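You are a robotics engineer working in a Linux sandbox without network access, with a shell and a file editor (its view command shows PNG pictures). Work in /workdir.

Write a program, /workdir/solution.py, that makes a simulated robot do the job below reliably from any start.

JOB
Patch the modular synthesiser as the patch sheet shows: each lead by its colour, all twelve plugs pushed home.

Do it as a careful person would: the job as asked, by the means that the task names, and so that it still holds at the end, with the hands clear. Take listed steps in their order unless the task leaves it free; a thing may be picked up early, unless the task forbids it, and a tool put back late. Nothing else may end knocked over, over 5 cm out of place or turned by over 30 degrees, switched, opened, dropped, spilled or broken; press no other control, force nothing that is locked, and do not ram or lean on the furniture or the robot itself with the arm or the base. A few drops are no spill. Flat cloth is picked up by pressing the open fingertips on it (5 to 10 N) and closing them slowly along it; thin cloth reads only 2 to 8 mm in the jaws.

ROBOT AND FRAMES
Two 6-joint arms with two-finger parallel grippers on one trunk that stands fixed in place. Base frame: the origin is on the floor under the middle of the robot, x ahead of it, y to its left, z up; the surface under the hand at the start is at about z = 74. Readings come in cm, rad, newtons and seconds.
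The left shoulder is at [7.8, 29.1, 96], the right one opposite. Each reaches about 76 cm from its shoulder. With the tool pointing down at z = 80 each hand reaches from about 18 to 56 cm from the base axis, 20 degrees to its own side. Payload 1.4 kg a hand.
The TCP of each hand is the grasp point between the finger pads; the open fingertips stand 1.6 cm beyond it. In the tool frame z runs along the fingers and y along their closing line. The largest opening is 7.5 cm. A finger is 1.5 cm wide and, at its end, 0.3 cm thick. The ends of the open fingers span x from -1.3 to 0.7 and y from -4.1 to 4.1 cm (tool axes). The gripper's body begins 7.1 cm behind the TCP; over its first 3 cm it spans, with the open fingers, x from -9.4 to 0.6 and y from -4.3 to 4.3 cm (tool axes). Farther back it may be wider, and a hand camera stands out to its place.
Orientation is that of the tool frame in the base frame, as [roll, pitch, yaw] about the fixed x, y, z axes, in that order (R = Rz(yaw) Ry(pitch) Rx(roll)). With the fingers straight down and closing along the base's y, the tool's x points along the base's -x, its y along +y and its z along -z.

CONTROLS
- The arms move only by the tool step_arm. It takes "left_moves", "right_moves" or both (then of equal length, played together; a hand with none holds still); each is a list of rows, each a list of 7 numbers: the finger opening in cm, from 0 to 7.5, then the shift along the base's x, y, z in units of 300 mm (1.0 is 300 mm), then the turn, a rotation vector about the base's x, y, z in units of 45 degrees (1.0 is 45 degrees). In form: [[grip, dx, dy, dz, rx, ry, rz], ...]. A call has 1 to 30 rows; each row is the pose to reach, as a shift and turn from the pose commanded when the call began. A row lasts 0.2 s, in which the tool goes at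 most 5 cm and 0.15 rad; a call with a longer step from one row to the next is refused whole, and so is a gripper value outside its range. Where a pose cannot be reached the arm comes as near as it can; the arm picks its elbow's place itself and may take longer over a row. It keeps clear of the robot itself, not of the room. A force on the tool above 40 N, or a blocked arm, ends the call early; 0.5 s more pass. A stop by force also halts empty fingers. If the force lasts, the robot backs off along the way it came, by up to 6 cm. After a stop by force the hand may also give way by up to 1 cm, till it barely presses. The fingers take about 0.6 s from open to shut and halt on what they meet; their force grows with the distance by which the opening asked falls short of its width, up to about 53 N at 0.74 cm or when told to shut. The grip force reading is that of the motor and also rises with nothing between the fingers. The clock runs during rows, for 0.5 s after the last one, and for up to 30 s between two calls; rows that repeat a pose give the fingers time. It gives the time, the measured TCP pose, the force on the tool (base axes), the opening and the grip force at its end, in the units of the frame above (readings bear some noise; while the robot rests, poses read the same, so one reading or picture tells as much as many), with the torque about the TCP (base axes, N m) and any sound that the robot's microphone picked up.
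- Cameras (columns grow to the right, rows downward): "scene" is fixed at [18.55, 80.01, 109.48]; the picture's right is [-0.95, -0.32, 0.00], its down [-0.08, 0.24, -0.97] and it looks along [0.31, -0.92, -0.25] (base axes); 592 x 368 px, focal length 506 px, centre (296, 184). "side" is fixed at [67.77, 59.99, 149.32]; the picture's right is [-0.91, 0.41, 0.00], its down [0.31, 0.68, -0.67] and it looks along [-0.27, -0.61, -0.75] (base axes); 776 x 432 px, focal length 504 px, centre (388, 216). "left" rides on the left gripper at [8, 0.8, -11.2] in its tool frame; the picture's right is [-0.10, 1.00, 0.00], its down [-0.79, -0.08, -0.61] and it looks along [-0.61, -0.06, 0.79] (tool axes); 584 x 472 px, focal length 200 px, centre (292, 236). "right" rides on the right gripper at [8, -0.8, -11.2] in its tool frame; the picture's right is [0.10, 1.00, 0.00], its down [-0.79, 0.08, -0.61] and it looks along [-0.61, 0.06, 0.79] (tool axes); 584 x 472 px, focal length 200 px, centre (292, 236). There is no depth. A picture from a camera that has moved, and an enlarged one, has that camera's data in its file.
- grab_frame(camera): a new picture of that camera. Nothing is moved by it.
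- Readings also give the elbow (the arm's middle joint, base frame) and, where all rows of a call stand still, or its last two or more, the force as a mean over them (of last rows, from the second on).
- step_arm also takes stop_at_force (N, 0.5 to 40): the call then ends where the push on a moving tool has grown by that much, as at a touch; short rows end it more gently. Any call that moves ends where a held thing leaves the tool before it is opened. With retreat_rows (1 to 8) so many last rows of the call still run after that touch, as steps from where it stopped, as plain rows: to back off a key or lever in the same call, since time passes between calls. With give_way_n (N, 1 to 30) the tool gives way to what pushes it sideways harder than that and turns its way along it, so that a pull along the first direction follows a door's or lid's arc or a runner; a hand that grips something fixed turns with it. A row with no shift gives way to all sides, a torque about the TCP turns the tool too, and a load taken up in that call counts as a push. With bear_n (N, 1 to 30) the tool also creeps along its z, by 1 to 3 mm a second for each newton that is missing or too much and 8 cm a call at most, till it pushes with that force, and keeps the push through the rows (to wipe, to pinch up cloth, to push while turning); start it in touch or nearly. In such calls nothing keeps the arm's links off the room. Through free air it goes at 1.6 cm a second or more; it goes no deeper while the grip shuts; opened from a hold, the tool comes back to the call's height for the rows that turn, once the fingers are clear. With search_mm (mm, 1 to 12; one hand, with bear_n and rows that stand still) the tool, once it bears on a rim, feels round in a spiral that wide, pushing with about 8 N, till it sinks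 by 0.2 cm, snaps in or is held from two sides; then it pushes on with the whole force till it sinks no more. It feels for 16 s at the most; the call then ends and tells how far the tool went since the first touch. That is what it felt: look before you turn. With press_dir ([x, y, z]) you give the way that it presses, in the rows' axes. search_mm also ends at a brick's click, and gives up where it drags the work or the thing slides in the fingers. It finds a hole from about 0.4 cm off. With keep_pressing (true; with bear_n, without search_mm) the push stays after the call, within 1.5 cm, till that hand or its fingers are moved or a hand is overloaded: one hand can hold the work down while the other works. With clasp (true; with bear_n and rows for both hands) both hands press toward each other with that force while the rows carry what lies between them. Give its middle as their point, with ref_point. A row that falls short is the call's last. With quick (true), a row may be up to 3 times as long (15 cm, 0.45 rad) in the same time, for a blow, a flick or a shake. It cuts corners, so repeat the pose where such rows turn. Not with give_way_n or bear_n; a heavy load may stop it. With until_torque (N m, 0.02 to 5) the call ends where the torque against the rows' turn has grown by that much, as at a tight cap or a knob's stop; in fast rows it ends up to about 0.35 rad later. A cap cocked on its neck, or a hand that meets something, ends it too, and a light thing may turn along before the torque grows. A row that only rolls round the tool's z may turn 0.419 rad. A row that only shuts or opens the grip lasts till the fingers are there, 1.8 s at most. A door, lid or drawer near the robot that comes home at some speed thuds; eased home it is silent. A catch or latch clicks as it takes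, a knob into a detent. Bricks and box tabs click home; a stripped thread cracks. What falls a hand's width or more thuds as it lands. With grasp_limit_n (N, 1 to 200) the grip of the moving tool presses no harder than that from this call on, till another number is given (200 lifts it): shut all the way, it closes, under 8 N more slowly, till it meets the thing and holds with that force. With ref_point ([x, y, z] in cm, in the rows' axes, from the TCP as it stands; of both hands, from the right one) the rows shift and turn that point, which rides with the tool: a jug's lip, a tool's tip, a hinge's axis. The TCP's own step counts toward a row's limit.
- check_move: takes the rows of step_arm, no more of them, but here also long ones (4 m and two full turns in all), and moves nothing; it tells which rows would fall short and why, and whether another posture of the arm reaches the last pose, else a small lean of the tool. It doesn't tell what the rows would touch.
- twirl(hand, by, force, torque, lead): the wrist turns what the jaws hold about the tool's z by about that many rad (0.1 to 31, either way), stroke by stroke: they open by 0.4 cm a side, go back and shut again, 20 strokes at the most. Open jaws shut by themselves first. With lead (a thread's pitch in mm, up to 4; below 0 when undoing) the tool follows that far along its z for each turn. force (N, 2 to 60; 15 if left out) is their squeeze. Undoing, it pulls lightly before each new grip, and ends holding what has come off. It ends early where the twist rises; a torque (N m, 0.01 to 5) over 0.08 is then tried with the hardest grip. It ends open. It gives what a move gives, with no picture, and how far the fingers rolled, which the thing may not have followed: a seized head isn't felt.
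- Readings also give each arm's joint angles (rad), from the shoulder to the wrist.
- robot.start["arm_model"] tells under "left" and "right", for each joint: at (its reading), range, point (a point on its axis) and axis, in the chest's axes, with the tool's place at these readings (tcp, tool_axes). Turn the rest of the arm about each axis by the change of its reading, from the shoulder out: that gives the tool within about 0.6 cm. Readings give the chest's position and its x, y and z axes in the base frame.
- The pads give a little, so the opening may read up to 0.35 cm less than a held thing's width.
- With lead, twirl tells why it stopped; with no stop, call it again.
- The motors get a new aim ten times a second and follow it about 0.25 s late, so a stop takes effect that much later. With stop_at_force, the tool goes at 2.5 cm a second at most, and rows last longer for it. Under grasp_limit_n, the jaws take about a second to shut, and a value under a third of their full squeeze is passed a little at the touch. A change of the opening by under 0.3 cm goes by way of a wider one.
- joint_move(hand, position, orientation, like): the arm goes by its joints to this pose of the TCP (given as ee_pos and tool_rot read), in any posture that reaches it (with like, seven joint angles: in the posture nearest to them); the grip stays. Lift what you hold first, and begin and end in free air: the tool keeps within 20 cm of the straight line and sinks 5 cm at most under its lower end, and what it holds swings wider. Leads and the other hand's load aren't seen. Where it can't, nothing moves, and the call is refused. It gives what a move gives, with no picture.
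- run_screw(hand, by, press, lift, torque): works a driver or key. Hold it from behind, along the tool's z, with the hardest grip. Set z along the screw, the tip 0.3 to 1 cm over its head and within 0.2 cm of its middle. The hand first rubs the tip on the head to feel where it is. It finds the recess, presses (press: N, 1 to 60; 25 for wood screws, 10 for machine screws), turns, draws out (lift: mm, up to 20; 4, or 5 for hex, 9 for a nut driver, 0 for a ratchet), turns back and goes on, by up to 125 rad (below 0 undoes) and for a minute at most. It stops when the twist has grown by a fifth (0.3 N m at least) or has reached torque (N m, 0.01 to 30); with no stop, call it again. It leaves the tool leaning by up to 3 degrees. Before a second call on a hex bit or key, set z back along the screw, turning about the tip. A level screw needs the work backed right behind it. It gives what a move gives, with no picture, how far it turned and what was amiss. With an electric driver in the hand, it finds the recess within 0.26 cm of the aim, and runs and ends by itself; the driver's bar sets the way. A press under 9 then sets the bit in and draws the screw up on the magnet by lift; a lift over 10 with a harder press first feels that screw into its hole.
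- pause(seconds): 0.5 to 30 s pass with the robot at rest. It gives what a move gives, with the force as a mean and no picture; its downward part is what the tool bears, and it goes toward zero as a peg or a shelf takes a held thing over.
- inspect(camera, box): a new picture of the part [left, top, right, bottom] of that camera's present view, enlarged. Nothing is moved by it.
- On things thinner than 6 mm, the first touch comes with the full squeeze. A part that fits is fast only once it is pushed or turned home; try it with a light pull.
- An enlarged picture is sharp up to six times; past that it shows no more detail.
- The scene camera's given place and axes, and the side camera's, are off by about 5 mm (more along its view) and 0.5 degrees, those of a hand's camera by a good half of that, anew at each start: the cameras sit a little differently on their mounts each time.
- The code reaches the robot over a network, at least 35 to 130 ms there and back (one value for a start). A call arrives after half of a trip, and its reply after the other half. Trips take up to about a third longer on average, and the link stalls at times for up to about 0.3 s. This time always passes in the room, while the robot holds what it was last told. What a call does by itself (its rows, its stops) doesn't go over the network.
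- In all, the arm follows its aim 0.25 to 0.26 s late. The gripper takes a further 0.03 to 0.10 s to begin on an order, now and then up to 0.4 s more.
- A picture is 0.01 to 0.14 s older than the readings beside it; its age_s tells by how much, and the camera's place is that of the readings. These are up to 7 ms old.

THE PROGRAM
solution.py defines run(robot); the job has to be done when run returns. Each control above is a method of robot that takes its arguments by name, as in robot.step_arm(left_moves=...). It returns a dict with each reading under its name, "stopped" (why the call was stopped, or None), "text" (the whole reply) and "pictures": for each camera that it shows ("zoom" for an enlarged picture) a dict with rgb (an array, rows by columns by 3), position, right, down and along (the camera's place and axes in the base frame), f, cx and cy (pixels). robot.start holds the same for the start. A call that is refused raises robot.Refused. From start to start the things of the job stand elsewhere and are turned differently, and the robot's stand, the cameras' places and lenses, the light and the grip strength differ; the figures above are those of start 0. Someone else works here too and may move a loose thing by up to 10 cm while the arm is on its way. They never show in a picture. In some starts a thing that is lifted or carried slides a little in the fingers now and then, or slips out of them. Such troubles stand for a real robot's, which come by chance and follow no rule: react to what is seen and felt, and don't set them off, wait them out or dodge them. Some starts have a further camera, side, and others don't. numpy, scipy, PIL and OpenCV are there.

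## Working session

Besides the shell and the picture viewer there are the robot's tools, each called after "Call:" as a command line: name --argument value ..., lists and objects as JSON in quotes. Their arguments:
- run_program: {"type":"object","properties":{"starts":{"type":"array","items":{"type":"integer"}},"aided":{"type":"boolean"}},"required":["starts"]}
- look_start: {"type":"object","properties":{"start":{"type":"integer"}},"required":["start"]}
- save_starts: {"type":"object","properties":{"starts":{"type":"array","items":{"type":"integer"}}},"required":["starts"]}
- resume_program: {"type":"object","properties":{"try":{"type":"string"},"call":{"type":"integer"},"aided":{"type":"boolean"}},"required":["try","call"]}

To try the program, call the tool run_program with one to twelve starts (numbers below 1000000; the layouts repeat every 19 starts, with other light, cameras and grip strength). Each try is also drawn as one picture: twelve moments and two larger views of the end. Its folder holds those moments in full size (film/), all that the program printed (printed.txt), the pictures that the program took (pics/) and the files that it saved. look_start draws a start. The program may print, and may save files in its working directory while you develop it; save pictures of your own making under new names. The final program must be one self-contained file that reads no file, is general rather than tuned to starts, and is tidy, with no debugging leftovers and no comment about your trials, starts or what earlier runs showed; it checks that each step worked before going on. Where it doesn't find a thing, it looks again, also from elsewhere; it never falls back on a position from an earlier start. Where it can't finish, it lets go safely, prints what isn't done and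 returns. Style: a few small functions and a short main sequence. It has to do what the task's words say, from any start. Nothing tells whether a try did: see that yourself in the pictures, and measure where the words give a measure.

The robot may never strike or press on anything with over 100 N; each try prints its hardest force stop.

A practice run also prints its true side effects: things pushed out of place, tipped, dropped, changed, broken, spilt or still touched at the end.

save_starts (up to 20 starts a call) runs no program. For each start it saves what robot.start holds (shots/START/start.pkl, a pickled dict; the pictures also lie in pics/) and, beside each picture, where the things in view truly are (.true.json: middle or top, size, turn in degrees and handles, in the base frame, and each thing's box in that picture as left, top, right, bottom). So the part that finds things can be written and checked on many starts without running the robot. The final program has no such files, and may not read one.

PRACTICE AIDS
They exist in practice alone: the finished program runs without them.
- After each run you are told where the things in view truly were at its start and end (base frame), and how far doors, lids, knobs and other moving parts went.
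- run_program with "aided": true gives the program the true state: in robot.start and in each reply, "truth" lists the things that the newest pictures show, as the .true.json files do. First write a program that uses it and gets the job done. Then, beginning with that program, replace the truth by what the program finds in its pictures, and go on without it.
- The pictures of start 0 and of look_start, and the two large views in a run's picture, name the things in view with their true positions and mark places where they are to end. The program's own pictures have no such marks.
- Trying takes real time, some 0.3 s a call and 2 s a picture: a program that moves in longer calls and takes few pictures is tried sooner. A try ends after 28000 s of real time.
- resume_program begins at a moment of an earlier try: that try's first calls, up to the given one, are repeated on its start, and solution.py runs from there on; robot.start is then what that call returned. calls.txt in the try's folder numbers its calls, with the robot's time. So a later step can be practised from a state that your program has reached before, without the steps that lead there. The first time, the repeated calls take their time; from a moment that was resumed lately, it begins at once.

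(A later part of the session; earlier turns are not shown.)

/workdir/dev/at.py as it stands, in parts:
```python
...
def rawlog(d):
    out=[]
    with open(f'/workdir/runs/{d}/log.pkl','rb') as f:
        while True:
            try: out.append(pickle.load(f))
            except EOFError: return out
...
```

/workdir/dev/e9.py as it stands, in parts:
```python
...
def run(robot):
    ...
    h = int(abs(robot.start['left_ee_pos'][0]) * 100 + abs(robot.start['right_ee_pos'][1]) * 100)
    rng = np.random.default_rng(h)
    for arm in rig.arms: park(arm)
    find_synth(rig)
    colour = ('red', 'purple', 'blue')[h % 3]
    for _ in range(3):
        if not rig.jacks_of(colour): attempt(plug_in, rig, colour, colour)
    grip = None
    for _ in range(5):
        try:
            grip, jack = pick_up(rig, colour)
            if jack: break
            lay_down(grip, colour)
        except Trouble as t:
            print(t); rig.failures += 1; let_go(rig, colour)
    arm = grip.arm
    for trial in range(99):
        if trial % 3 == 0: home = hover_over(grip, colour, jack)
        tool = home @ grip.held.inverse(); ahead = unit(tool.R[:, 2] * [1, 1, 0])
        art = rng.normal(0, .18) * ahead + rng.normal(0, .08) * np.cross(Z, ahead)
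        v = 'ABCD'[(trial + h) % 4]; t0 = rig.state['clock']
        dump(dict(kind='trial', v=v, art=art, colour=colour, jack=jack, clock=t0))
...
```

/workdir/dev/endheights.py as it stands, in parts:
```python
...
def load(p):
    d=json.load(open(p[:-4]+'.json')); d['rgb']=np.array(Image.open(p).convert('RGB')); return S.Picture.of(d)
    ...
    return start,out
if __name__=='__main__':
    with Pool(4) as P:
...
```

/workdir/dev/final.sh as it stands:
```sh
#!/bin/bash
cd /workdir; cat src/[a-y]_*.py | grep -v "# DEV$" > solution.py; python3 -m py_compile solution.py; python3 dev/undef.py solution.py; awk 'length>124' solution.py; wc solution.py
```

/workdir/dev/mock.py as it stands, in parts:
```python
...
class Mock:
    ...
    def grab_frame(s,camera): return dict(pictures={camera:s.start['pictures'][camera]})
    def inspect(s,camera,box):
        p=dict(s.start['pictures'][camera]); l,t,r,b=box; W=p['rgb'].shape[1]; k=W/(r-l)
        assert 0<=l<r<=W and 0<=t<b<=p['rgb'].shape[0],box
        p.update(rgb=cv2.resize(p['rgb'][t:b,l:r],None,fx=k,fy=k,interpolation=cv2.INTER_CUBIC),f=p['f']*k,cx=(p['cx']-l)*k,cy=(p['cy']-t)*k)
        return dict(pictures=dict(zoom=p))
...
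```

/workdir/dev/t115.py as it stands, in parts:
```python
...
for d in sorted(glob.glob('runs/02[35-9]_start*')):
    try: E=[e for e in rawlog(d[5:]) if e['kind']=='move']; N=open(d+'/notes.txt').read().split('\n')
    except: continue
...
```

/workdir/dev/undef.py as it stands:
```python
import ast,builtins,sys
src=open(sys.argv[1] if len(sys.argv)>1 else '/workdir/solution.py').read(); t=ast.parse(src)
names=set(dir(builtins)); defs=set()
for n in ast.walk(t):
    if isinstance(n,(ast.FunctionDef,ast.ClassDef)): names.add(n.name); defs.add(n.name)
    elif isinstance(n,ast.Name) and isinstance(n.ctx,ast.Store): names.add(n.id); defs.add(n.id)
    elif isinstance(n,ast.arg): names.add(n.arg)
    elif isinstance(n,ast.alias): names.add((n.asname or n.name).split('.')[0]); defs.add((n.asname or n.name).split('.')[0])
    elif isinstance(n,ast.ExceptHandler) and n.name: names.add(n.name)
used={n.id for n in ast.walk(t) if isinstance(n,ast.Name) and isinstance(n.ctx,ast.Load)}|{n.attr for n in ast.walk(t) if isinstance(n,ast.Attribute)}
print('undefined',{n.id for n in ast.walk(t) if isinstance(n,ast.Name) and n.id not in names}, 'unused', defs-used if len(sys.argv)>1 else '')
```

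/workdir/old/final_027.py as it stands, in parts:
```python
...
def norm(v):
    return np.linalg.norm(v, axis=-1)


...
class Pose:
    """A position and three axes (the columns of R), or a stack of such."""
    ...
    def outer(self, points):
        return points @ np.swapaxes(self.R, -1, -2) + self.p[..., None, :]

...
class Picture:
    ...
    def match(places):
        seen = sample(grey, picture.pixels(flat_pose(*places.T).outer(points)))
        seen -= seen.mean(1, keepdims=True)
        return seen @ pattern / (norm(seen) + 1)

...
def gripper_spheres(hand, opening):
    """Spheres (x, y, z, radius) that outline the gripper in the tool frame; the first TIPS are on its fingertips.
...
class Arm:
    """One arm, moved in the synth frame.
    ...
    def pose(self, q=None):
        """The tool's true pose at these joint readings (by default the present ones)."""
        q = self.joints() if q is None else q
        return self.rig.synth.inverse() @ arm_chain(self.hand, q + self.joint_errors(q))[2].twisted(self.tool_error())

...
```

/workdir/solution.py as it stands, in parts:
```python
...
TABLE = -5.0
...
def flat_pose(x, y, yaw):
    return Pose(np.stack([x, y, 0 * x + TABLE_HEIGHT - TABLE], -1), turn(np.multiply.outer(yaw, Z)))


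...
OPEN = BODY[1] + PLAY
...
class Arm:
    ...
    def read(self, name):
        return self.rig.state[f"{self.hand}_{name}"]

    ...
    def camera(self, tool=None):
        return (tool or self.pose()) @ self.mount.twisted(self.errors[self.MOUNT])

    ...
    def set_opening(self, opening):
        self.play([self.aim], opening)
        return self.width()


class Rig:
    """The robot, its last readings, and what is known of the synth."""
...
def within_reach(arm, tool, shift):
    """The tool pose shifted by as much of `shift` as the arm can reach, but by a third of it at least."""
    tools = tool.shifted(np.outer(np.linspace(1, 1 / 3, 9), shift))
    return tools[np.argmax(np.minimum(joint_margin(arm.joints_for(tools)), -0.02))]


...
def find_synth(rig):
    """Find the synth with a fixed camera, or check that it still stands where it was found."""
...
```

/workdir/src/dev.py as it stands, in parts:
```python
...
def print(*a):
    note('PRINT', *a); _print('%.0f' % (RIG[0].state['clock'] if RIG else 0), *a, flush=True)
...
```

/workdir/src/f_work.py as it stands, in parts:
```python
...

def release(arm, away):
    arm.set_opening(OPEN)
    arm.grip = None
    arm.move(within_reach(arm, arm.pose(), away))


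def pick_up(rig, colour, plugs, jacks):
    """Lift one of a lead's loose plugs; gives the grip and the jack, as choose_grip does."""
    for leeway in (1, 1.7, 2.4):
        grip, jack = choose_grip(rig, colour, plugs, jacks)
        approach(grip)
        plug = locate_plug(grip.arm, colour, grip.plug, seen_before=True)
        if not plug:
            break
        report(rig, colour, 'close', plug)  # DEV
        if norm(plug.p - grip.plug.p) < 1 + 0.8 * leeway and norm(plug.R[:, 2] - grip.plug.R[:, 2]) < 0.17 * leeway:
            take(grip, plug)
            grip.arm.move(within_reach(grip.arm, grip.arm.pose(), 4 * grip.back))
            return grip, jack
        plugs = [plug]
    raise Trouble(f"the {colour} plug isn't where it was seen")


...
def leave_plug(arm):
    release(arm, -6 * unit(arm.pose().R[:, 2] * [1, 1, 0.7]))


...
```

```bash
cd /workdir; cat > dev/lowmoves.py <<'E'
import sys,glob,pickle,importlib.util,re
import numpy as np
from multiprocessing import Pool
spec=importlib.util.spec_from_file_location('S','old/final_027.py'); S=importlib.util.module_from_spec(spec); sys.modules['S']=S; spec.loader.exec_module(S)
np.set_printoptions(precision=1,suppress=True,linewidth=200)
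def recs(f):
    with open(f,'rb') as h:
        while True:
            try: yield pickle.load(h)
            except Exception: return
class R: pass
def one(d):
    arms={}
    rig=R(); rig.synth=None
    for h in S.HANDS:
        a=S.Arm.__new__(S.Arm); a.hand=h; a.rig=rig; a.errors=np.zeros(25); arms[h]=a
    notes=[(float(l[:6]),l[7:].strip()) for l in open(d+'/notes.txt') if re.match(r'\s*\d+\.\d ',l)]
    tags=[(t,l) for t,l in notes if re.match(r'(=====|width|SEATED|lean|  ?pushed|pushed|closeview|place|PRINT|survey|AGAIN|CYCLE|panelview|close )',l)]
    last={}; out=[]; n=0
    for r in recs(d+'/log.pkl'):
        if r['kind']=='pic':
            if 'synth' in r: rig.synth=S.Pose(*r['synth'])
            if 'errors' in r: arms[r['hand']].errors=r['errors']
        if r['kind']=='move' and rig.synth is not None:
            a=arms[r['hand']]; q0=last.get(r['hand']); last[r['hand']]=r['q']
            if q0 is None: continue
            n+=1
            sp=S.gripper_spheres(a.hand,r['width'])
            sp=sp[sp[:,2]<-3]
            pts=a.pose(np.linspace(q0,r['q'],21)).outer(sp[:,:3])
            hgt=pts[...,2]-sp[:,3]-S.TABLE
            low=(hgt<1.3)&(pts[...,0]>-23)&(pts[...,0]<-5)
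            step=np.diff(pts[...,:2],axis=0)
            sw=(S.norm(step)*(low[1:]&low[:-1])).sum(0); k=np.argmax(sw)
            if sw[k]>1.2 and r['n']<20:
                tag=[l for t,l in tags if t<r['clock']-0.05][-1][:28]
                out.append('%s %6.1f %s rows %2d swept %.1f sphere z%.0f x%.0f from %s h%.1f to %s h%.1f | %s'%(d[5:].replace('start',''),r['clock'],a.hand[0],r['n'],sw[k],sp[k,2],sp[k,0],pts[0,k,:2],hgt[0,k],pts[-1,k,:2],hgt[-1,k],tag))
    return out
if __name__=='__main__':
    ds=[d for p in sys.argv[1:] for d in sorted(glob.glob(f'runs/{p}_start*')) if glob.glob(d+'/log.pkl')]
    print(len(ds),'runs')
    with Pool(4) as P:
        for o in P.map(one,ds): print(*o,sep='\n') if o else None
E
OMP_NUM_THREADS=1 python3 dev/lowmoves.py 020 021 023 024 025; grep -h " lean " runs/02[0-5]_start*/notes.txt | awk '{gsub(/[()]/,"",$6); print $3, $5, $6}' | sort -k3 -g | head -30 | tr '\n' ';'; grep -h " lean " runs/02[0-5]_start*/notes.txt | wc -l
```

```text
58 runs
020_101  594.0 l rows  5 swept 5.3 sphere z-11 x8 from [-17.5  -2.2] h0.4 to [-24.   -1.5] h1.0 | pushed [-0.01  0.02 -0.04] [
020_102  327.0 l rows  5 swept 5.0 sphere z-11 x8 from [-13.7   1.5] h0.2 to [-19.2  -0.3] h1.4 | pushed [-0.37  0.12 -0.61] [
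020_102  576.8 l rows  5 swept 2.4 sphere z-11 x8 from [-17.9 -16.7] h0.7 to [-23.6 -16.9] h2.2 | pushed [-0.31  0.26 -0.71] [
020_104  211.4 r rows  5 swept 2.3 sphere z-11 x8 from [-14.8 -13.2] h0.9 to [-21.6 -13.6] h1.9 | pushed [-0.   -0.04  0.07] [
020_104  477.4 r rows  5 swept 5.4 sphere z-11 x8 from [-14.2   6.2] h0.6 to [-20.5   5.1] h1.4 | pushed [-0.03  0.06  0.18] [
020_95  402.1 r rows  5 swept 6.6 sphere z-11 x8 from [-14.7 -17.2] h0.2 to [-21.3 -17.9] h0.9 | pushed [-0.1   0.01  0.05] [
020_95  503.0 l rows  5 swept 5.1 sphere z-11 x8 from [-14.   16.7] h0.8 to [-19.2  16.4] h0.9 | pushed [-0.15 -0.11 -0.08] [
020_95 1058.4 r rows  5 swept 2.8 sphere z-11 x8 from [-17.8 -11.5] h0.7 to [-24.  -12.3] h2.0 | pushed [ 0.05 -0.1   0.2 ] [
020_95 1241.2 l rows  5 swept 4.8 sphere z-11 x8 from [-14.1  10.8] h1.5 to [-20.4  11.3] h1.1 | pushed [ 0.01  0.04 -0.07] [
020_96  322.6 r rows  5 swept 1.3 sphere z-11 x8 from [-13.9 -16.5] h1.0 to [-20.5 -16.7] h2.1 | pushed [-0.1  -0.    0.19] [
020_96  738.1 r rows  5 swept 2.3 sphere z-11 x8 from [-17.5  -4.5] h0.8 to [-23.9  -5. ] h2.0 | pushed [-0.04  0.02  0.27] [
020_96  806.7 r rows 11 swept 3.0 sphere z-11 x8 from [-15.9   0.2] h0.7 to [-25.    7.5] h11.5 | place [-18.6    4.21  -4.4 ]
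020_97  467.6 l rows  5 swept 1.8 sphere z-11 x8 from [-14.7   7.9] h0.9 to [-20.6   7.4] h2.1 | pushed [-0.4   0.22 -0.16] [
020_98  159.1 l rows  5 swept 1.6 sphere z-11 x8 from [-15.  -10.5] h1.1 to [-21.4  -9.7] h1.9 | pushed [ 0.    0.03 -0.09] [
020_98  202.7 r rows  5 swept 3.0 sphere z-11 x8 from [-15.4 -16.7] h0.9 to [-22.2 -16.8] h1.8 | pushed [0.06 0.06 0.62] [-2.
020_99  261.6 l rows  5 swept 5.0 sphere z-11 x8 from [-15.6  17. ] h0.8 to [-22.2  17.5] h1.4 | pushed [-0.03 -0.01  0.73] [
021_107  605.8 r rows  5 swept 2.6 sphere z-11 x8 from [-17.4  -4.6] h0.8 to [-23.7  -4.8] h1.8 | pushed [0.02 0.03 0.26] [3.0
021_109  260.4 r rows  5 swept 6.6 sphere z-11 x8 from [-14.7 -16.8] h0.1 to [-21.2 -17.3] h0.8 | pushed [ 0.02  0.   -0.07] [
021_109 1077.5 r rows  5 swept 6.9 sphere z-11 x8 from [-14.4  11.1] h0.5 to [-21.2  10.5] h0.9 | pushed [0.06 0.05 0.11] [-1.
021_111  261.7 l rows  5 swept 1.3 sphere z-11 x8 from [-14.3 -14.2] h1.1 to [-20.5 -13.6] h2.0 | pushed [ 0.01 -0.01  0.6 ] [
021_111  957.9 l rows  5 swept 5.3 sphere z-11 x8 from [-17.7 -15.9] h0.4 to [-23.9 -15. ] h0.8 | pushed [-0.03 -0.01  0.09] [
021_111 1043.3 r rows  5 swept 2.7 sphere z-11 x8 from [-18.2  -4. ] h1.0 to [-24.8  -4.2] h1.7 | pushed [-0.22  0.08  0.02] [
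021_113 1167.2 r rows  5 swept 6.3 sphere z-11 x8 from [-14.1   6.2] h0.5 to [-20.3   5.2] h1.2 | pushed [-0.01  0.03  0.09] [
021_115  690.5 r rows  5 swept 4.6 sphere z-11 x8 from [-16.6  -4.7] h0.9 to [-23.2  -5.2] h1.5 | pushed [-0.11 -0.02  0.53] [
021_116  291.6 l rows  5 swept 5.1 sphere z-11 x8 from [-14.8 -14.2] h0.6 to [-21.  -13.3] h1.4 | pushed [ 0.01 -0.06  0.09] [
021_116  848.2 l rows  5 swept 3.8 sphere z-11 x8 from [-17.3 -16.1] h0.8 to [-23.5 -15.3] h1.7 | pushed [0.04 0.04 0.04] [2.4
021_133  794.6 r rows  5 swept 2.2 sphere z-11 x8 from [-17.4  -4.8] h0.9 to [-23.6  -5.3] h1.9 | pushed [-0.04 -0.03  0.51] [
021_135  570.7 l rows  5 swept 3.7 sphere z-11 x8 from [-17.9  -2.9] h0.4 to [-23.5  -3.2] h1.7 | pushed [-0.32  0.24 -0.48] [
021_135  747.7 l rows  5 swept 1.3 sphere z-11 x8 from [-18.5 -16. ] h1.1 to [-24.7 -15.4] h2.0 | pushed [0.06 0.02 0.09] [2.6
023_191  288.1 r rows  5 swept 5.6 sphere z-11 x8 from [-14.7 -13.4] h0.6 to [-21.4 -13.9] h1.4 | pushed [-0.07 -0.05  0.07] [
023_191  750.4 r rows  5 swept 2.0 sphere z-11 x8 from [-18.6 -11.6] h0.9 to [-25.2 -12. ] h2.0 | pushed [0.07 0.03 0.12] [2.9
023_191 1007.2 r rows  5 swept 3.9 sphere z-11 x8 from [-17.3  -0.4] h0.7 to [-23.7  -2.1] h1.6 | pushed [-0.15 -0.03  0.16] [
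023_192  497.5 l rows  5 swept 1.3 sphere z-11 x8 from [-14.7  -6.1] h1.1 to [-21.   -5.1] h2.1 | pushed [0.01 0.04 0.1 ] [3.7
023_192  591.2 l rows  5 swept 3.1 sphere z-11 x8 from [-17.5  -2.7] h0.5 to [-22.9  -2.6] h1.8 | pushed [-0.32  0.31 -0.46] [
023_195  507.7 r rows  5 swept 1.9 sphere z-11 x8 from [-14.6   6.2] h1.0 to [-20.7   5.2] h1.9 | pushed [-0.12 -0.05  0.04] [
023_195  585.7 r rows  5 swept 5.0 sphere z-11 x8 from [-17.5  -4.5] h0.5 to [-23.7  -5. ] h1.5 | pushed [-0.1   0.05  0.14] [
023_195  627.3 r rows  5 swept 3.0 sphere z-11 x8 from [-18.8 -18.5] h0.8 to [-25.3 -18.9] h1.9 | pushed [ 0.09 -0.    0.1 ] [
023_197  176.7 l rows  5 swept 1.3 sphere z-11 x8 from [-15.3 -14.7] h1.1 to [-21.6 -14.2] h2.0 | pushed [-0.   -0.02  0.06] [
023_197  348.2 l rows  5 swept 2.7 sphere z-11 x8 from [-13.5   1.5] h0.6 to [-18.9  -0.4] h2.0 | pushed [-0.4   0.13 -0.55] [
023_197  426.9 l rows  5 swept 5.1 sphere z-11 x8 from [-14.   -4.7] h0.4 to [-20.1  -3. ] h1.4 | pushed [ 0.01 -0.03  0.1 ] [
023_203  191.4 l rows  5 swept 2.1 sphere z-11 x8 from [-13.8 -14.7] h1.0 to [-19.6 -14.6] h1.9 | pushed [-0.28  0.12 -0.78] [
023_203  266.2 l rows  5 swept 2.8 sphere z-11 x8 from [-14.1  13.4] h0.5 to [-19.9  13.5] h2.0 | pushed [-0.32  0.27 -0.35] [
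023_203  591.5 r rows  4 swept 2.1 sphere z-11 x8 from [-21.  -6.] h-0.0 to [-23.2  -6.8] h1.2 | width 0.98 [-0.34  0.   -1.1
023_204  273.2 r rows  5 swept 4.6 sphere z-11 x8 from [-14.7  14.6] h1.1 to [-21.2  14.2] h1.4 | pushed [ 0.03 -0.07  0.67] [
023_204  671.0 r rows  5 swept 5.0 sphere z-11 x8 from [-17.7 -11.1] h0.5 to [-24.3 -11. ] h1.4 | pushed [ 0.11 -0.02 -0.05] [
023_205  428.7 l rows  5 swept 6.6 sphere z-11 x8 from [-15.2   6.2] h0.8 to [-21.8   6.4] h1.0 | pushed [ 0.03 -0.01  0.09] [
023_205  527.0 r rows  5 swept 1.9 sphere z-11 x8 from [-14.7   6.3] h1.0 to [-21.1   5.4] h1.9 | pushed [-0.02 -0.03  0.02] [
023_206  394.5 l rows  5 swept 1.3 sphere z-11 x8 from [-14.9 -14. ] h1.1 to [-21.  -13.1] h2.2 | pushed [ 0.09 -0.04 -0.01] [
023_206 1009.3 r rows  5 swept 4.4 sphere z-11 x8 from [-18.4  -4. ] h0.7 to [-25.  -4.] h1.3 | pushed [-0.3   0.13 -0.06] [
023_208  244.5 r rows  5 swept 2.8 sphere z-11 x8 from [-14.1 -16.6] h1.3 to [-20.3 -16.7] h1.4 | pushed [0.02 0.08 0.17] [5.3
023_208  334.6 l rows  5 swept 6.8 sphere z-11 x8 from [-14.7  13.4] h0.5 to [-21.4  13.8] h1.3 | pushed [-0.    0.07  0.2 ] [
023_208  339.3 l rows 14 swept 1.4 sphere z-11 x8 from [-21.4  13.8] h1.2 to [-20.9   2. ] h32.8 | survey left [-16.   0.  26.]
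023_208  679.9 r rows  5 swept 4.1 sphere z-11 x8 from [-17.3 -11.1] h0.7 to [-24.  -11.5] h1.6 | pushed [ 0.04 -0.11 -0.07] [
024_209  356.2 l rows  5 swept 2.6 sphere z-11 x8 from [-15.  -11.1] h1.0 to [-21.5 -10.8] h1.7 | pushed [-0.   -0.02 -0.03] [
024_209  497.2 r rows  5 swept 2.3 sphere z-11 x8 from [-15.  -17.1] h0.9 to [-21.6 -17.9] h1.9 | pushed [-0.02  0.04  0.06] [
024_209  714.9 l rows 15 swept 13.5 sphere z-11 x8 from [-12.8  12.7] h1.3 to [-8.2 -3.6] h6.6 | closeview 1.0
024_209 1263.4 r rows 13 swept 1.4 sphere z-5 x-10 from [-10.7 -11.6] h0.2 to [-28.5   5.1] h16.7 | survey right [-16.   0.  26.
024_209 1517.8 r rows 12 swept 1.2 sphere z-5 x-10 from [-10.7 -11.4] h0.3 to [-26.3   4.8] h20.2 | survey right [-16.   0.  26.
024_209 1636.3 l rows  5 swept 4.3 sphere z-11 x8 from [-18.7   1.4] h0.6 to [-25.1   0.6] h1.3 | pushed [ 0.09 -0.06  0.07] [
024_210  499.6 l rows  5 swept 4.7 sphere z-11 x8 from [-15.7  16.8] h0.9 to [-22.4  17.1] h1.4 | pushed [0.06 0.08 0.78] [3.6
024_210 1277.9 l rows  5 swept 2.0 sphere z-11 x8 from [-18.2  18.1] h0.9 to [-24.8  18.3] h1.9 | pushed [ 0.09 -0.02  0.05] [
024_211  506.8 l rows  4 swept 1.4 sphere z-11 x8 from [-21.5  -4.9] h-0.0 to [-24.9  -4.6] h2.2 | width 0.95 [0.23 0.13 0.21]
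024_211 1013.8 l rows  3 swept 2.4 sphere z-11 x8 from [-15.6  13.8] h0.4 to [-18.   13.6] h0.9 | pushed [-0.42  0.16 -0.22] [
024_213 1009.6 l rows  5 swept 3.1 sphere z-11 x8 from [-14.3  16.7] h0.7 to [-20.5  17.1] h1.8 | pushed [-0.02 -0.08  0.11] [
024_213 1185.5 l rows  5 swept 2.9 sphere z-11 x8 from [-14.7   6.3] h0.9 to [-21.   7.] h1.7 | pushed [0.05 0.09 0.13] [4.5
024_213 1609.5 r rows  5 swept 3.6 sphere z-11 x8 from [-18.  -11.6] h0.8 to [-24.6 -12. ] h1.6 | pushed [ 0.06 -0.1   0.56] [
024_215  461.4 r rows  5 swept 6.6 sphere z-11 x8 from [-14.8  14.5] h0.7 to [-21.4  14. ] h1.0 | pushed [ 0.1  -0.02  0.01] [
024_215  607.5 l rows  5 swept 3.7 sphere z-11 x8 from [-19.3  18.6] h0.8 to [-25.9  19.1] h1.5 | pushed [-0.01 -0.03  0.66] [
024_215  670.5 r rows  5 swept 2.3 sphere z-11 x8 from [-14.5   4.3] h1.0 to [-21.    3.9] h1.7 | pushed [ 0.04 -0.04  0.53] [
024_215 1001.0 l rows 12 swept 1.4 sphere z-5 x-10 from [-8.4 12. ] h0.2 to [-25.5  -7. ] h21.8 | survey left [-16.   0.  26.]
024_215 1046.7 r rows  5 swept 4.0 sphere z-11 x8 from [-18.4 -11.5] h0.9 to [-25.  -11.9] h1.5 | pushed [0.06 0.08 0.28] [-3.
024_216  252.2 l rows  5 swept 3.7 sphere z-11 x8 from [-14.8 -11.5] h0.9 to [-21.3 -11. ] h1.6 | pushed [-0.07 -0.03  0.01] [
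024_216  811.5 l rows  5 swept 5.3 sphere z-11 x8 from [-14.1   5.1] h0.2 to [-19.7   3.3] h1.4 | pushed [-0.44  0.08 -0.54] [
024_216  816.6 l rows 17 swept 2.6 sphere z-11 x8 from [-19.7   3.3] h1.3 to [-13.7  -1.3] h30.8 | survey left [-16.     0.81  
024_218  331.8 r rows  5 swept 5.4 sphere z-11 x8 from [-15.2 -13.3] h0.7 to [-21.5 -13.6] h1.4 | pushed [-0.22  0.01  0.73] [
024_218  631.0 l rows  4 swept 1.5 sphere z-7 x1 from [-14.2   0.8] h0.7 to [-18.    0.3] h2.2 | width 1.05 [0.15 0.18 0.39]
024_220  301.3 r rows  5 swept 5.0 sphere z-11 x8 from [-14.7 -16.7] h0.5 to [-21.3 -17. ] h1.5 | pushed [ 0.   -0.    0.11] [
024_220  306.1 r rows 16 swept 3.7 sphere z-11 x8 from [-21.3 -17. ] h1.5 to [-17.3   0.8] h28.6 | survey right [-16.   0.  26.
024_220  873.7 r rows  5 swept 1.3 sphere z-11 x8 from [-14.9  -8.2] h1.1 to [-21.6  -7.9] h2.0 | pushed [ 0.12 -0.07  0.05] [
024_220 1027.3 l rows  5 swept 4.8 sphere z-11 x8 from [-18.   -2.7] h0.9 to [-24.4  -2.6] h0.5 | pushed [-0.16  0.08 -0.01] [
024_220 1080.2 r rows  5 swept 1.3 sphere z-11 x8 from [-18.8 -11.4] h1.1 to [-25.4 -11.5] h2.1 | pushed [ 0.03 -0.02  0.23] [
024_222  159.1 l rows  5 swept 4.0 sphere z-11 x8 from [-14.4 -11.6] h0.5 to [-20.1 -11.7] h1.7 | pushed [-0.25 -0.02 -0.61] [
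024_222 1313.2 l rows  5 swept 3.1 sphere z-11 x8 from [-18.    4.1] h0.8 to [-23.8   3.8] h2.1 | pushed [-0.23  0.22 -0.51] [
025_228  326.5 r rows  5 swept 1.2 sphere z-11 x8 from [-14.8 -13.6] h1.0 to [-21.1 -14.2] h2.2 | pushed [-0.02  0.01  0.04] [
025_228  788.6 l rows  5 swept 3.2 sphere z-11 x8 from [-14.3  16.6] h1.0 to [-17.5  16.7] h0.2 | pushed [-0.21 -0.09 -0.17] [
025_229  907.6 r rows  5 swept 2.6 sphere z-11 x8 from [-18.6 -11.6] h0.8 to [-25.2 -12.1] h1.9 | pushed [ 0.08 -0.01  0.21] [
025_230  242.1 l rows  5 swept 4.7 sphere z-11 x8 from [-14.1 -11. ] h0.7 to [-20.4 -10.7] h1.5 | pushed [0.05 0.07 0.03] [2.3
025_230  302.4 l rows  5 swept 4.7 sphere z-11 x8 from [-14.4  12.1] h0.4 to [-19.9  10.5] h1.5 | pushed [-0.49  0.27 -0.39] [
025_230  528.0 l rows  5 swept 4.5 sphere z-11 x8 from [-14.2   8.2] h0.5 to [-20.6   7.9] h1.5 | pushed [ 0.06 -0.    0.2 ] [
025_230  533.7 l rows 18 swept 2.3 sphere z-11 x8 from [-20.6   8. ] h1.6 to [-14.3  -0.3] h33.6 | survey left [-16.   0.  26.]
025_230  627.2 l rows  5 swept 3.3 sphere z-11 x8 from [-18.3  -2.6] h0.7 to [-24.   -2.5] h1.7 | pushed [-0.26  0.43 -0.07] [
025_232  302.6 l rows  5 swept 3.2 sphere z-11 x8 from [-15.5  16.9] h0.8 to [-21.9  17.3] h1.7 | pushed [0.02 0.   0.66] [3.5
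025_232  625.9 r rows  5 swept 4.2 sphere z-11 x8 from [-15.1   5.7] h0.8 to [-21.4   4.7] h1.5 | pushed [ 0.07 -0.07 -0.03] [
025_234  485.4 r rows  5 swept 1.6 sphere z-11 x8 from [-14.8  -8. ] h1.0 to [-21.2  -7.9] h1.8 | pushed [ 0.08 -0.11  0.07] [
025_234  623.0 r rows  5 swept 1.7 sphere z-11 x8 from [-18.1  -4.4] h1.0 to [-24.8  -4.6] h1.9 | pushed [ 0.05 -0.03  0.06] [
025_234  704.8 r rows  5 swept 5.7 sphere z-11 x8 from [-17.4  -0.2] h0.8 to [-23.5  -1.8] h0.2 | pushed [0.01 0.09 0.14] [2.6
025_235  506.9 l rows  5 swept 1.2 sphere z-11 x8 from [-13.6   1.4] h1.0 to [-19.1  -0.3] h2.4 | pushed [-0.4   0.13 -0.6 ] [
025_235  650.1 l rows  5 swept 2.8 sphere z-11 x8 from [-18.1  -9.6] h0.7 to [-24.   -9.6] h2.0 | pushed [-0.38  0.22 -0.74] [
025_236  595.8 r rows  5 swept 3.2 sphere z-11 x8 from [-14.5  -8.2] h0.7 to [-20.8  -7.5] h1.8 | pushed [ 0.06 -0.06  0.05] [
025_236  675.6 r rows  5 swept 5.1 sphere z-11 x8 from [-17.9  -4.4] h0.6 to [-24.6  -4.8] h1.4 | pushed [0.05 0.02 0.04] [6.5
025_237  250.5 r rows  5 swept 4.6 sphere z-11 x8 from [-14.4 -13.2] h0.6 to [-21.  -13.5] h1.6 | pushed [-0.   -0.06  0.12] [
025_237  544.5 r rows  5 swept 6.3 sphere z-11 x8 from [-14.9   6. ] h0.7 to [-21.3   4.7] h1.3 | pushed [-0.04  0.07  0.08] [
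025_239  278.2 r rows  5 swept 2.3 sphere z-11 x8 from [-14.4  14.7] h1.0 to [-20.9  14.2] h1.8 | pushed [ 0.04 -0.06 -0.02] [
025_239  367.1 r rows  5 swept 3.0 sphere z-11 x8 from [-18.1  16.4] h1.0 to [-24.6  15.8] h1.6 | pushed [ 0.01 -0.05  0.01] [
025_239  592.0 r rows  5 swept 4.7 sphere z-11 x8 from [-18.  -11.3] h0.6 to [-24.7 -11.7] h1.5 | pushed [ 0.03 -0.02  0.03] [
025_239  597.4 r rows 18 swept 2.5 sphere z-11 x8 from [-24.7 -11.7] h1.5 to [-16.1  -3.7] h31.0 | survey right [-16.   0.  26.
025_239  704.1 r rows  5 swept 5.0 sphere z-11 x8 from [-17.8  -0.5] h0.5 to [-24.3  -2.3] h1.2 | pushed [0.12 0.   0.15] [-1.
025_241  251.4 l rows  5 swept 3.7 sphere z-11 x8 from [-14.6 -14.7] h0.9 to [-20.7 -14.4] h1.6 | pushed [-0.02 -0.01  0.11] [
025_241  336.0 l rows  5 swept 4.5 sphere z-11 x8 from [-14.5  13. ] h0.3 to [-20.3  13. ] h1.6 | pushed [-0.3   0.17 -0.53] [
025_244  206.4 l rows  5 swept 1.6 sphere z-11 x8 from [-12.4 -15.5] h0.5 to [-13.1 -15. ] h1.2 | lean 16 gap 0.28 (-3.33)
025_244  299.9 l rows  5 swept 1.3 sphere z-11 x8 from [-14.1 -14.5] h1.1 to [-20.3 -13.9] h2.1 | pushed [ 0.02 -0.05  0.09] [
025_244  568.4 l rows  5 swept 3.2 sphere z-11 x8 from [-14.   -5.9] h0.8 to [-20.2  -4.4] h1.7 | pushed [0.07 0.09 0.03] [3.4
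025_244  873.5 l rows  5 swept 2.6 sphere z-11 x8 from [-17.3  -9.6] h1.0 to [-23.6  -8.9] h1.9 | pushed [0.01 0.03 0.05] [1.7
025_245  334.4 r rows  5 swept 4.1 sphere z-11 x8 from [-14.5  11.1] h0.6 to [-20.7  11. ] h1.6 | pushed [ 0.06 -0.12  0.01] [
025_245  844.8 l rows  5 swept 4.8 sphere z-11 x8 from [-18.2  18.4] h0.3 to [-24.9  18.5] h0.7 | pushed [-0.02 -0.09  0.07] [
16 -2.67 -5.45;16 0.28 -3.33;14 0.62 -2.67;16 0.30 -2.65;14 0.74 -2.56;11 0.48 -2.35;7 0.50 -1.17;7 0.47 -1.08;7 0.61 -1.05;7 0.65 -1.01;7 0.64 -0.98;7 0.68 -0.98;7 0.72 -0.96;7 0.70 -0.95;7 0.75 -0.89;7 0.71 -0.78;7 0.90 -0.78;7 0.90 -0.76;7 0.98 -0.74;7 0.99 -0.69;7 1.04 -0.69;5 0.57 -0.58;5 0.56 -0.55;5 0.55 -0.51;5 0.59 -0.48;5 0.64 -0.47;5 0.64 -0.45;5 0.70 -0.45;5 0.59 -0.43;5 0.84 -0.30;737
```

```bash
cd /workdir; python3 - <<'E'
def rep(f,a,b):
    s=open(f).read(); assert s.count(a)==1,(f,a,s.count(a)); open(f,'w').write(s.replace(a,b))
rep('src/f_work.py','''def release(arm, away):
    arm.set_opening(OPEN)
    arm.grip = None
    arm.move(within_reach(arm, arm.pose(), away))
''','''def draw_back(arm, away):
    """Draw the hand back. A camera that is down among the loose leads is lifted first, as it would rake them along."""
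    lift = TABLE + 4.5 - arm.camera().p[2]
    if lift > 1:
        arm.move(within_reach(arm, arm.pose(), lift * Z))
    arm.move(within_reach(arm, arm.pose(), away))


def release(arm, away):
    arm.set_opening(OPEN)
    arm.grip = None
    draw_back(arm, away)
''')
rep('src/f_work.py','''            grip.arm.move(within_reach(grip.arm, grip.arm.pose(), 4 * grip.back))
''','''            draw_back(grip.arm, 4 * grip.back)
''')
E
bash dev/final.sh; cp solution.py tmp/clean.py; cat >> solution.py <<'E'


def run(robot):
    start = dict(robot.start)
    start["pictures"] = {c: robot.grab_frame(camera=c)["pictures"][c] for c in ("left", "right", "scene")}
    robot.start = start
    rig = Rig(robot)
    find_synth(rig)
    arm = rig.arms[0]
    arm.opening = 0
    print("camera as read", arm.camera().p)
    arm.errors[arm.SHIFT] = [0, 0, TABLE + 1.7 - arm.camera().p[2]]
    move = arm.move

    def logged(*a, **k):
        move(*a, **k)
        print("camera", arm.camera().p)
        robot.inspect(camera="scene", box=[190, 190, 440, 345])
    arm.move = logged
    leave_plug(arm)
E
```

```text
undefined set() unused {'run', '_', '__init__', '__matmul__', '__getitem__'}
 1730 10893 84310 solution.py
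```

Call:
resume_program --try "027_start271" --call 267

```text
start 271: the program crashed; ended at 439 s after 13 calls; force stops 0; side effects: sy orange lead is still touched; picture: runs/030_start271/film.png
truly, at the start (base frame, cm): red patch lead middle [33.0, -2.0, 74.3]; red plug middle [33.1, 11.2, 74.6], turned 0.0 degrees; red plug middle [32.8, -15.2, 74.6], turned 179.0 degrees; yellow patch lead middle [36.0, 1.4, 74.3]; yellow plug middle [35.9, 17.6, 74.6], turned -179.0 degrees; yellow plug middle [36.4, -14.8, 74.6], turned 1.0 degrees; blue patch lead middle [38.6, -4.7, 74.3]; blue plug middle [39.7, 13.5, 74.6], turned 176.0 degrees; blue plug middle [37.7, -22.9, 74.6], turned -3.0 degrees; green patch lead middle [65.1, -11.6, 74.5]; green plug middle [60.8, 1.9, 74.6], turned 16.0 degrees; green plug middle [67.9, -25.5, 74.6], turned -171.0 degrees; purple patch lead middle [42.8, -7.5, 74.3]; purple plug middle [42.7, 11.7, 74.6], turned 179.0 degrees; purple plug middle [42.9, -26.7, 74.6], turned 1.0 degrees; orange patch lead middle [65.0, 3.0, 74.3]
truly, at the end (base frame, cm): red patch lead middle [33.0, -2.0, 74.3]; red plug middle [33.1, 11.2, 74.6], turned 0.0 degrees; red plug middle [32.8, -15.2, 74.6], turned 179.0 degrees; yellow patch lead middle [35.9, 1.4, 74.3]; yellow plug middle [35.8, 17.6, 74.6], turned 173.0 degrees; yellow plug middle [35.2, -14.8, 74.6], turned 1.0 degrees; blue patch lead middle [38.8, -4.6, 74.3]; blue plug middle [39.6, 13.5, 74.6], turned 174.0 degrees; blue plug middle [37.6, -22.8, 74.6], turned -3.0 degrees; green patch lead middle [40.8, -4.5, 74.4]; green plug middle [41.1, 9.6, 74.6], turned 178.0 degrees; green plug middle [40.4, -18.4, 74.6], turned -22.0 degrees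; purple patch lead middle [42.4, -7.5, 74.3]; purple plug middle [42.7, 11.8, 74.6], turned -1.0 degrees; purple plug middle [42.9, -26.7, 74.6], turned 178.0 degrees; orange patch lead middle [52.3, -13.5, 86.2]
Traceback (most recent call last):
  File "solution.py", line 1741, in run
    print("camera as read", arm.camera().p)
                            ~~~~~~~~~~^^
  File "solution.py", line 662, in camera
    return (tool or self.pose()) @ self.mount.twisted(self.errors[self.MOUNT])
                    ~~~~~~~~~^^
  File "solution.py", line 654, in pose
    return self.rig.synth.inverse() @ arm_chain(self.hand, q + self.joint_errors(q))[2].twisted(self.tool_error())
           ^^^^^^^^^^^^^^^^^^^^^^
AttributeError: 'NoneType' object has no attribute 'inverse'
```

```bash
cd /workdir; sed -i 's/^    find_synth(rig)\n    arm = rig.arms\[0\]//' solution.py; python3 - <<'E'
s=open('solution.py').read()
s=s.replace("    find_synth(rig)\n    arm = rig.arms[0]","    rig.synth = flat_pose(np.float64(52.25), np.float64(-3.75), 0.017)\n    arm = rig.arms[0]")
open('solution.py','w').write(s)
E
tail -22 solution.py
```

```text
        withdraw(rig.busy)
    print("Not sure to be home: " + ", ".join(faulty) if faulty else "All twelve plugs are home.")


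def run(robot):
    start = dict(robot.start)
    start["pictures"] = {c: robot.grab_frame(camera=c)["pictures"][c] for c in ("left", "right", "scene")}
    robot.start = start
    rig = Rig(robot)
    rig.synth = flat_pose(np.float64(52.25), np.float64(-3.75), 0.017)
    arm = rig.arms[0]
    arm.opening = 0
    print("camera as read", arm.camera().p)
    arm.errors[arm.SHIFT] = [0, 0, TABLE + 1.7 - arm.camera().p[2]]
    move = arm.move

    def logged(*a, **k):
        move(*a, **k)
        print("camera", arm.camera().p)
        robot.inspect(camera="scene", box=[190, 190, 440, 345])
    arm.move = logged
    leave_plug(arm)
```

Call:
resume_program --try "027_start271" --call 267

```text
start 271: the program ran to its end; ended at 440 s after 10 calls; force stops 0; side effects: sy red a on the floor; sy red b on the floor; sy yellow a on the floor; sy yellow b on the floor; picture: runs/031_start271/film.png
truly, at the start (base frame, cm): red patch lead middle [33.0, -2.0, 74.3]; red plug middle [33.1, 11.2, 74.6], turned 0.0 degrees; red plug middle [32.8, -15.2, 74.6], turned 179.0 degrees; yellow patch lead middle [36.0, 1.4, 74.3]; yellow plug middle [35.9, 17.6, 74.6], turned -179.0 degrees; yellow plug middle [36.4, -14.8, 74.6], turned 1.0 degrees; blue patch lead middle [38.6, -4.7, 74.3]; blue plug middle [39.7, 13.5, 74.6], turned 176.0 degrees; blue plug middle [37.7, -22.9, 74.6], turned -3.0 degrees; green patch lead middle [65.1, -11.6, 74.5]; green plug middle [60.8, 1.9, 74.6], turned 16.0 degrees; green plug middle [67.9, -25.5, 74.6], turned -171.0 degrees; purple patch lead middle [42.8, -7.5, 74.3]; purple plug middle [42.7, 11.7, 74.6], turned 179.0 degrees; purple plug middle [42.9, -26.7, 74.6], turned 1.0 degrees; orange patch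 lead middle [65.0, 3.0, 74.3]
truly, at the end (base frame, cm): red patch lead middle [26.2, 27.7, 0.3]; red plug middle [25.4, 14.6, 0.6], turned -24.0 degrees; red plug middle [28.9, 40.6, 0.6], turned -146.0 degrees; yellow patch lead middle [24.3, 31.4, 0.4]; yellow plug middle [20.5, 15.7, 0.6], turned 169.0 degrees; yellow plug middle [28.6, 47.0, 0.7], turned 7.0 degrees; blue patch lead middle [38.8, -4.6, 74.3]; blue plug middle [39.6, 13.5, 74.6], turned 174.0 degrees; blue plug middle [37.6, -22.8, 74.6], turned -3.0 degrees; green patch lead middle [40.8, -4.5, 74.4]; green plug middle [41.1, 9.6, 74.6], turned 178.0 degrees; green plug middle [40.4, -18.4, 74.6], turned -22.0 degrees; purple patch lead middle [42.4, -7.5, 74.3]; purple plug middle [42.7, 11.8, 74.6], turned -1.0 degrees; purple plug middle [42.9, -26.7, 74.6], turned 178.0 degrees; orange patch lead middle [52.2, -13.4, 86.2]
camera as read [-16.04857813 -10.36868555  -1.04      ]
camera [-16.69983532  -9.87973873  -3.21994171]
camera [-23.41435571  -9.77078211  -3.72259101]
```

```bash
cd /workdir; sed -n '/^def run(robot):\n    start/,$p' solution.py >/dev/null; python3 - <<'E'
s=open('solution.py').read()
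open('dev/rake.py','w').write('\n\n'+s[s.rindex('def run(robot):'):])
def rep(f,a,b):
    s=open(f).read(); assert s.count(a)==1,(f,a,s.count(a)); open(f,'w').write(s.replace(a,b))
rep('src/f_work.py','''    lift = TABLE + 4.5 - arm.camera().p[2]
    if lift > 1:
        arm.move(within_reach(arm, arm.pose(), lift * Z))
''','''    for _ in range(5):
        lift = TABLE + 4.5 - arm.camera().p[2]
        if lift < 1:
            break
        arm.move(within_reach(arm, arm.pose(), lift * Z))
''')
E
bash dev/final.sh; cat dev/rake.py >> solution.py
```

```text
undefined set() unused {'run', '__matmul__', '__init__', '_', '__getitem__'}
 1732 10898 84359 solution.py
```

Call:
resume_program --try "027_start271" --call 267

```text
start 271: the program ran to its end; ended at 442 s after 14 calls; force stops 0; side effects: none; picture: runs/032_start271/film.png
truly, at the start (base frame, cm): red patch lead middle [33.0, -2.0, 74.3]; red plug middle [33.1, 11.2, 74.6], turned 0.0 degrees; red plug middle [32.8, -15.2, 74.6], turned 179.0 degrees; yellow patch lead middle [36.0, 1.4, 74.3]; yellow plug middle [35.9, 17.6, 74.6], turned -179.0 degrees; yellow plug middle [36.4, -14.8, 74.6], turned 1.0 degrees; blue patch lead middle [38.6, -4.7, 74.3]; blue plug middle [39.7, 13.5, 74.6], turned 176.0 degrees; blue plug middle [37.7, -22.9, 74.6], turned -3.0 degrees; green patch lead middle [65.1, -11.6, 74.5]; green plug middle [60.8, 1.9, 74.6], turned 16.0 degrees; green plug middle [67.9, -25.5, 74.6], turned -171.0 degrees; purple patch lead middle [42.8, -7.5, 74.3]; purple plug middle [42.7, 11.7, 74.6], turned 179.0 degrees; purple plug middle [42.9, -26.7, 74.6], turned 1.0 degrees; orange patch lead middle [65.0, 3.0, 74.3]
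truly, at the end (base frame, cm): red patch lead middle [33.0, -2.0, 74.3]; red plug middle [33.1, 11.2, 74.6], turned 0.0 degrees; red plug middle [32.8, -15.2, 74.6], turned 179.0 degrees; yellow patch lead middle [35.8, 1.4, 74.3]; yellow plug middle [35.7, 17.6, 74.6], turned 1.0 degrees; yellow plug middle [34.8, -14.7, 74.6], turned 174.0 degrees; blue patch lead middle [38.8, -4.6, 74.3]; blue plug middle [39.6, 13.5, 74.6], turned 174.0 degrees; blue plug middle [37.6, -22.8, 74.6], turned -3.0 degrees; green patch lead middle [40.8, -4.5, 74.4]; green plug middle [41.1, 9.6, 74.6], turned 178.0 degrees; green plug middle [40.4, -18.4, 74.6], turned -22.0 degrees; purple patch lead middle [42.4, -7.5, 74.3]; purple plug middle [42.7, 11.8, 74.6], turned -1.0 degrees; purple plug middle [42.9, -26.7, 74.6], turned 178.0 degrees; orange patch lead middle [52.2, -13.4, 86.2]
camera as read [-16.04857813 -10.36868555  -1.04      ]
camera [-16.70965746  -9.91095872  -3.2454508 ]
camera [-16.86330234  -9.67744506  -1.80510999]
camera [-16.92647153  -9.60939175  -0.84275767]
camera [-23.26435311  -9.71466989  -0.11614266]
```

```bash
cd /workdir; bash dev/final.sh; diff old/final_027.py solution.py; cp solution.py old/final_033.py; cp -r src old/src_033
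```

```text
undefined set() unused {'__matmul__', '__getitem__', 'run', '_', '__init__'}
 1732 10898 84359 solution.py
1422a1423,1432
> def draw_back(arm, away):
>     """Draw the hand back. A camera that is down among the loose leads is lifted first, as it would rake them along."""
>     for _ in range(5):
>         lift = TABLE + 4.5 - arm.camera().p[2]
>         if lift < 1:
>             break
>         arm.move(within_reach(arm, arm.pose(), lift * Z))
>     arm.move(within_reach(arm, arm.pose(), away))
> 
> 
1426c1436
<     arm.move(within_reach(arm, arm.pose(), away))
---
>     draw_back(arm, away)
1439c1449
<             grip.arm.move(within_reach(grip.arm, grip.arm.pose(), 4 * grip.back))
---
>             draw_back(grip.arm, 4 * grip.back)
```

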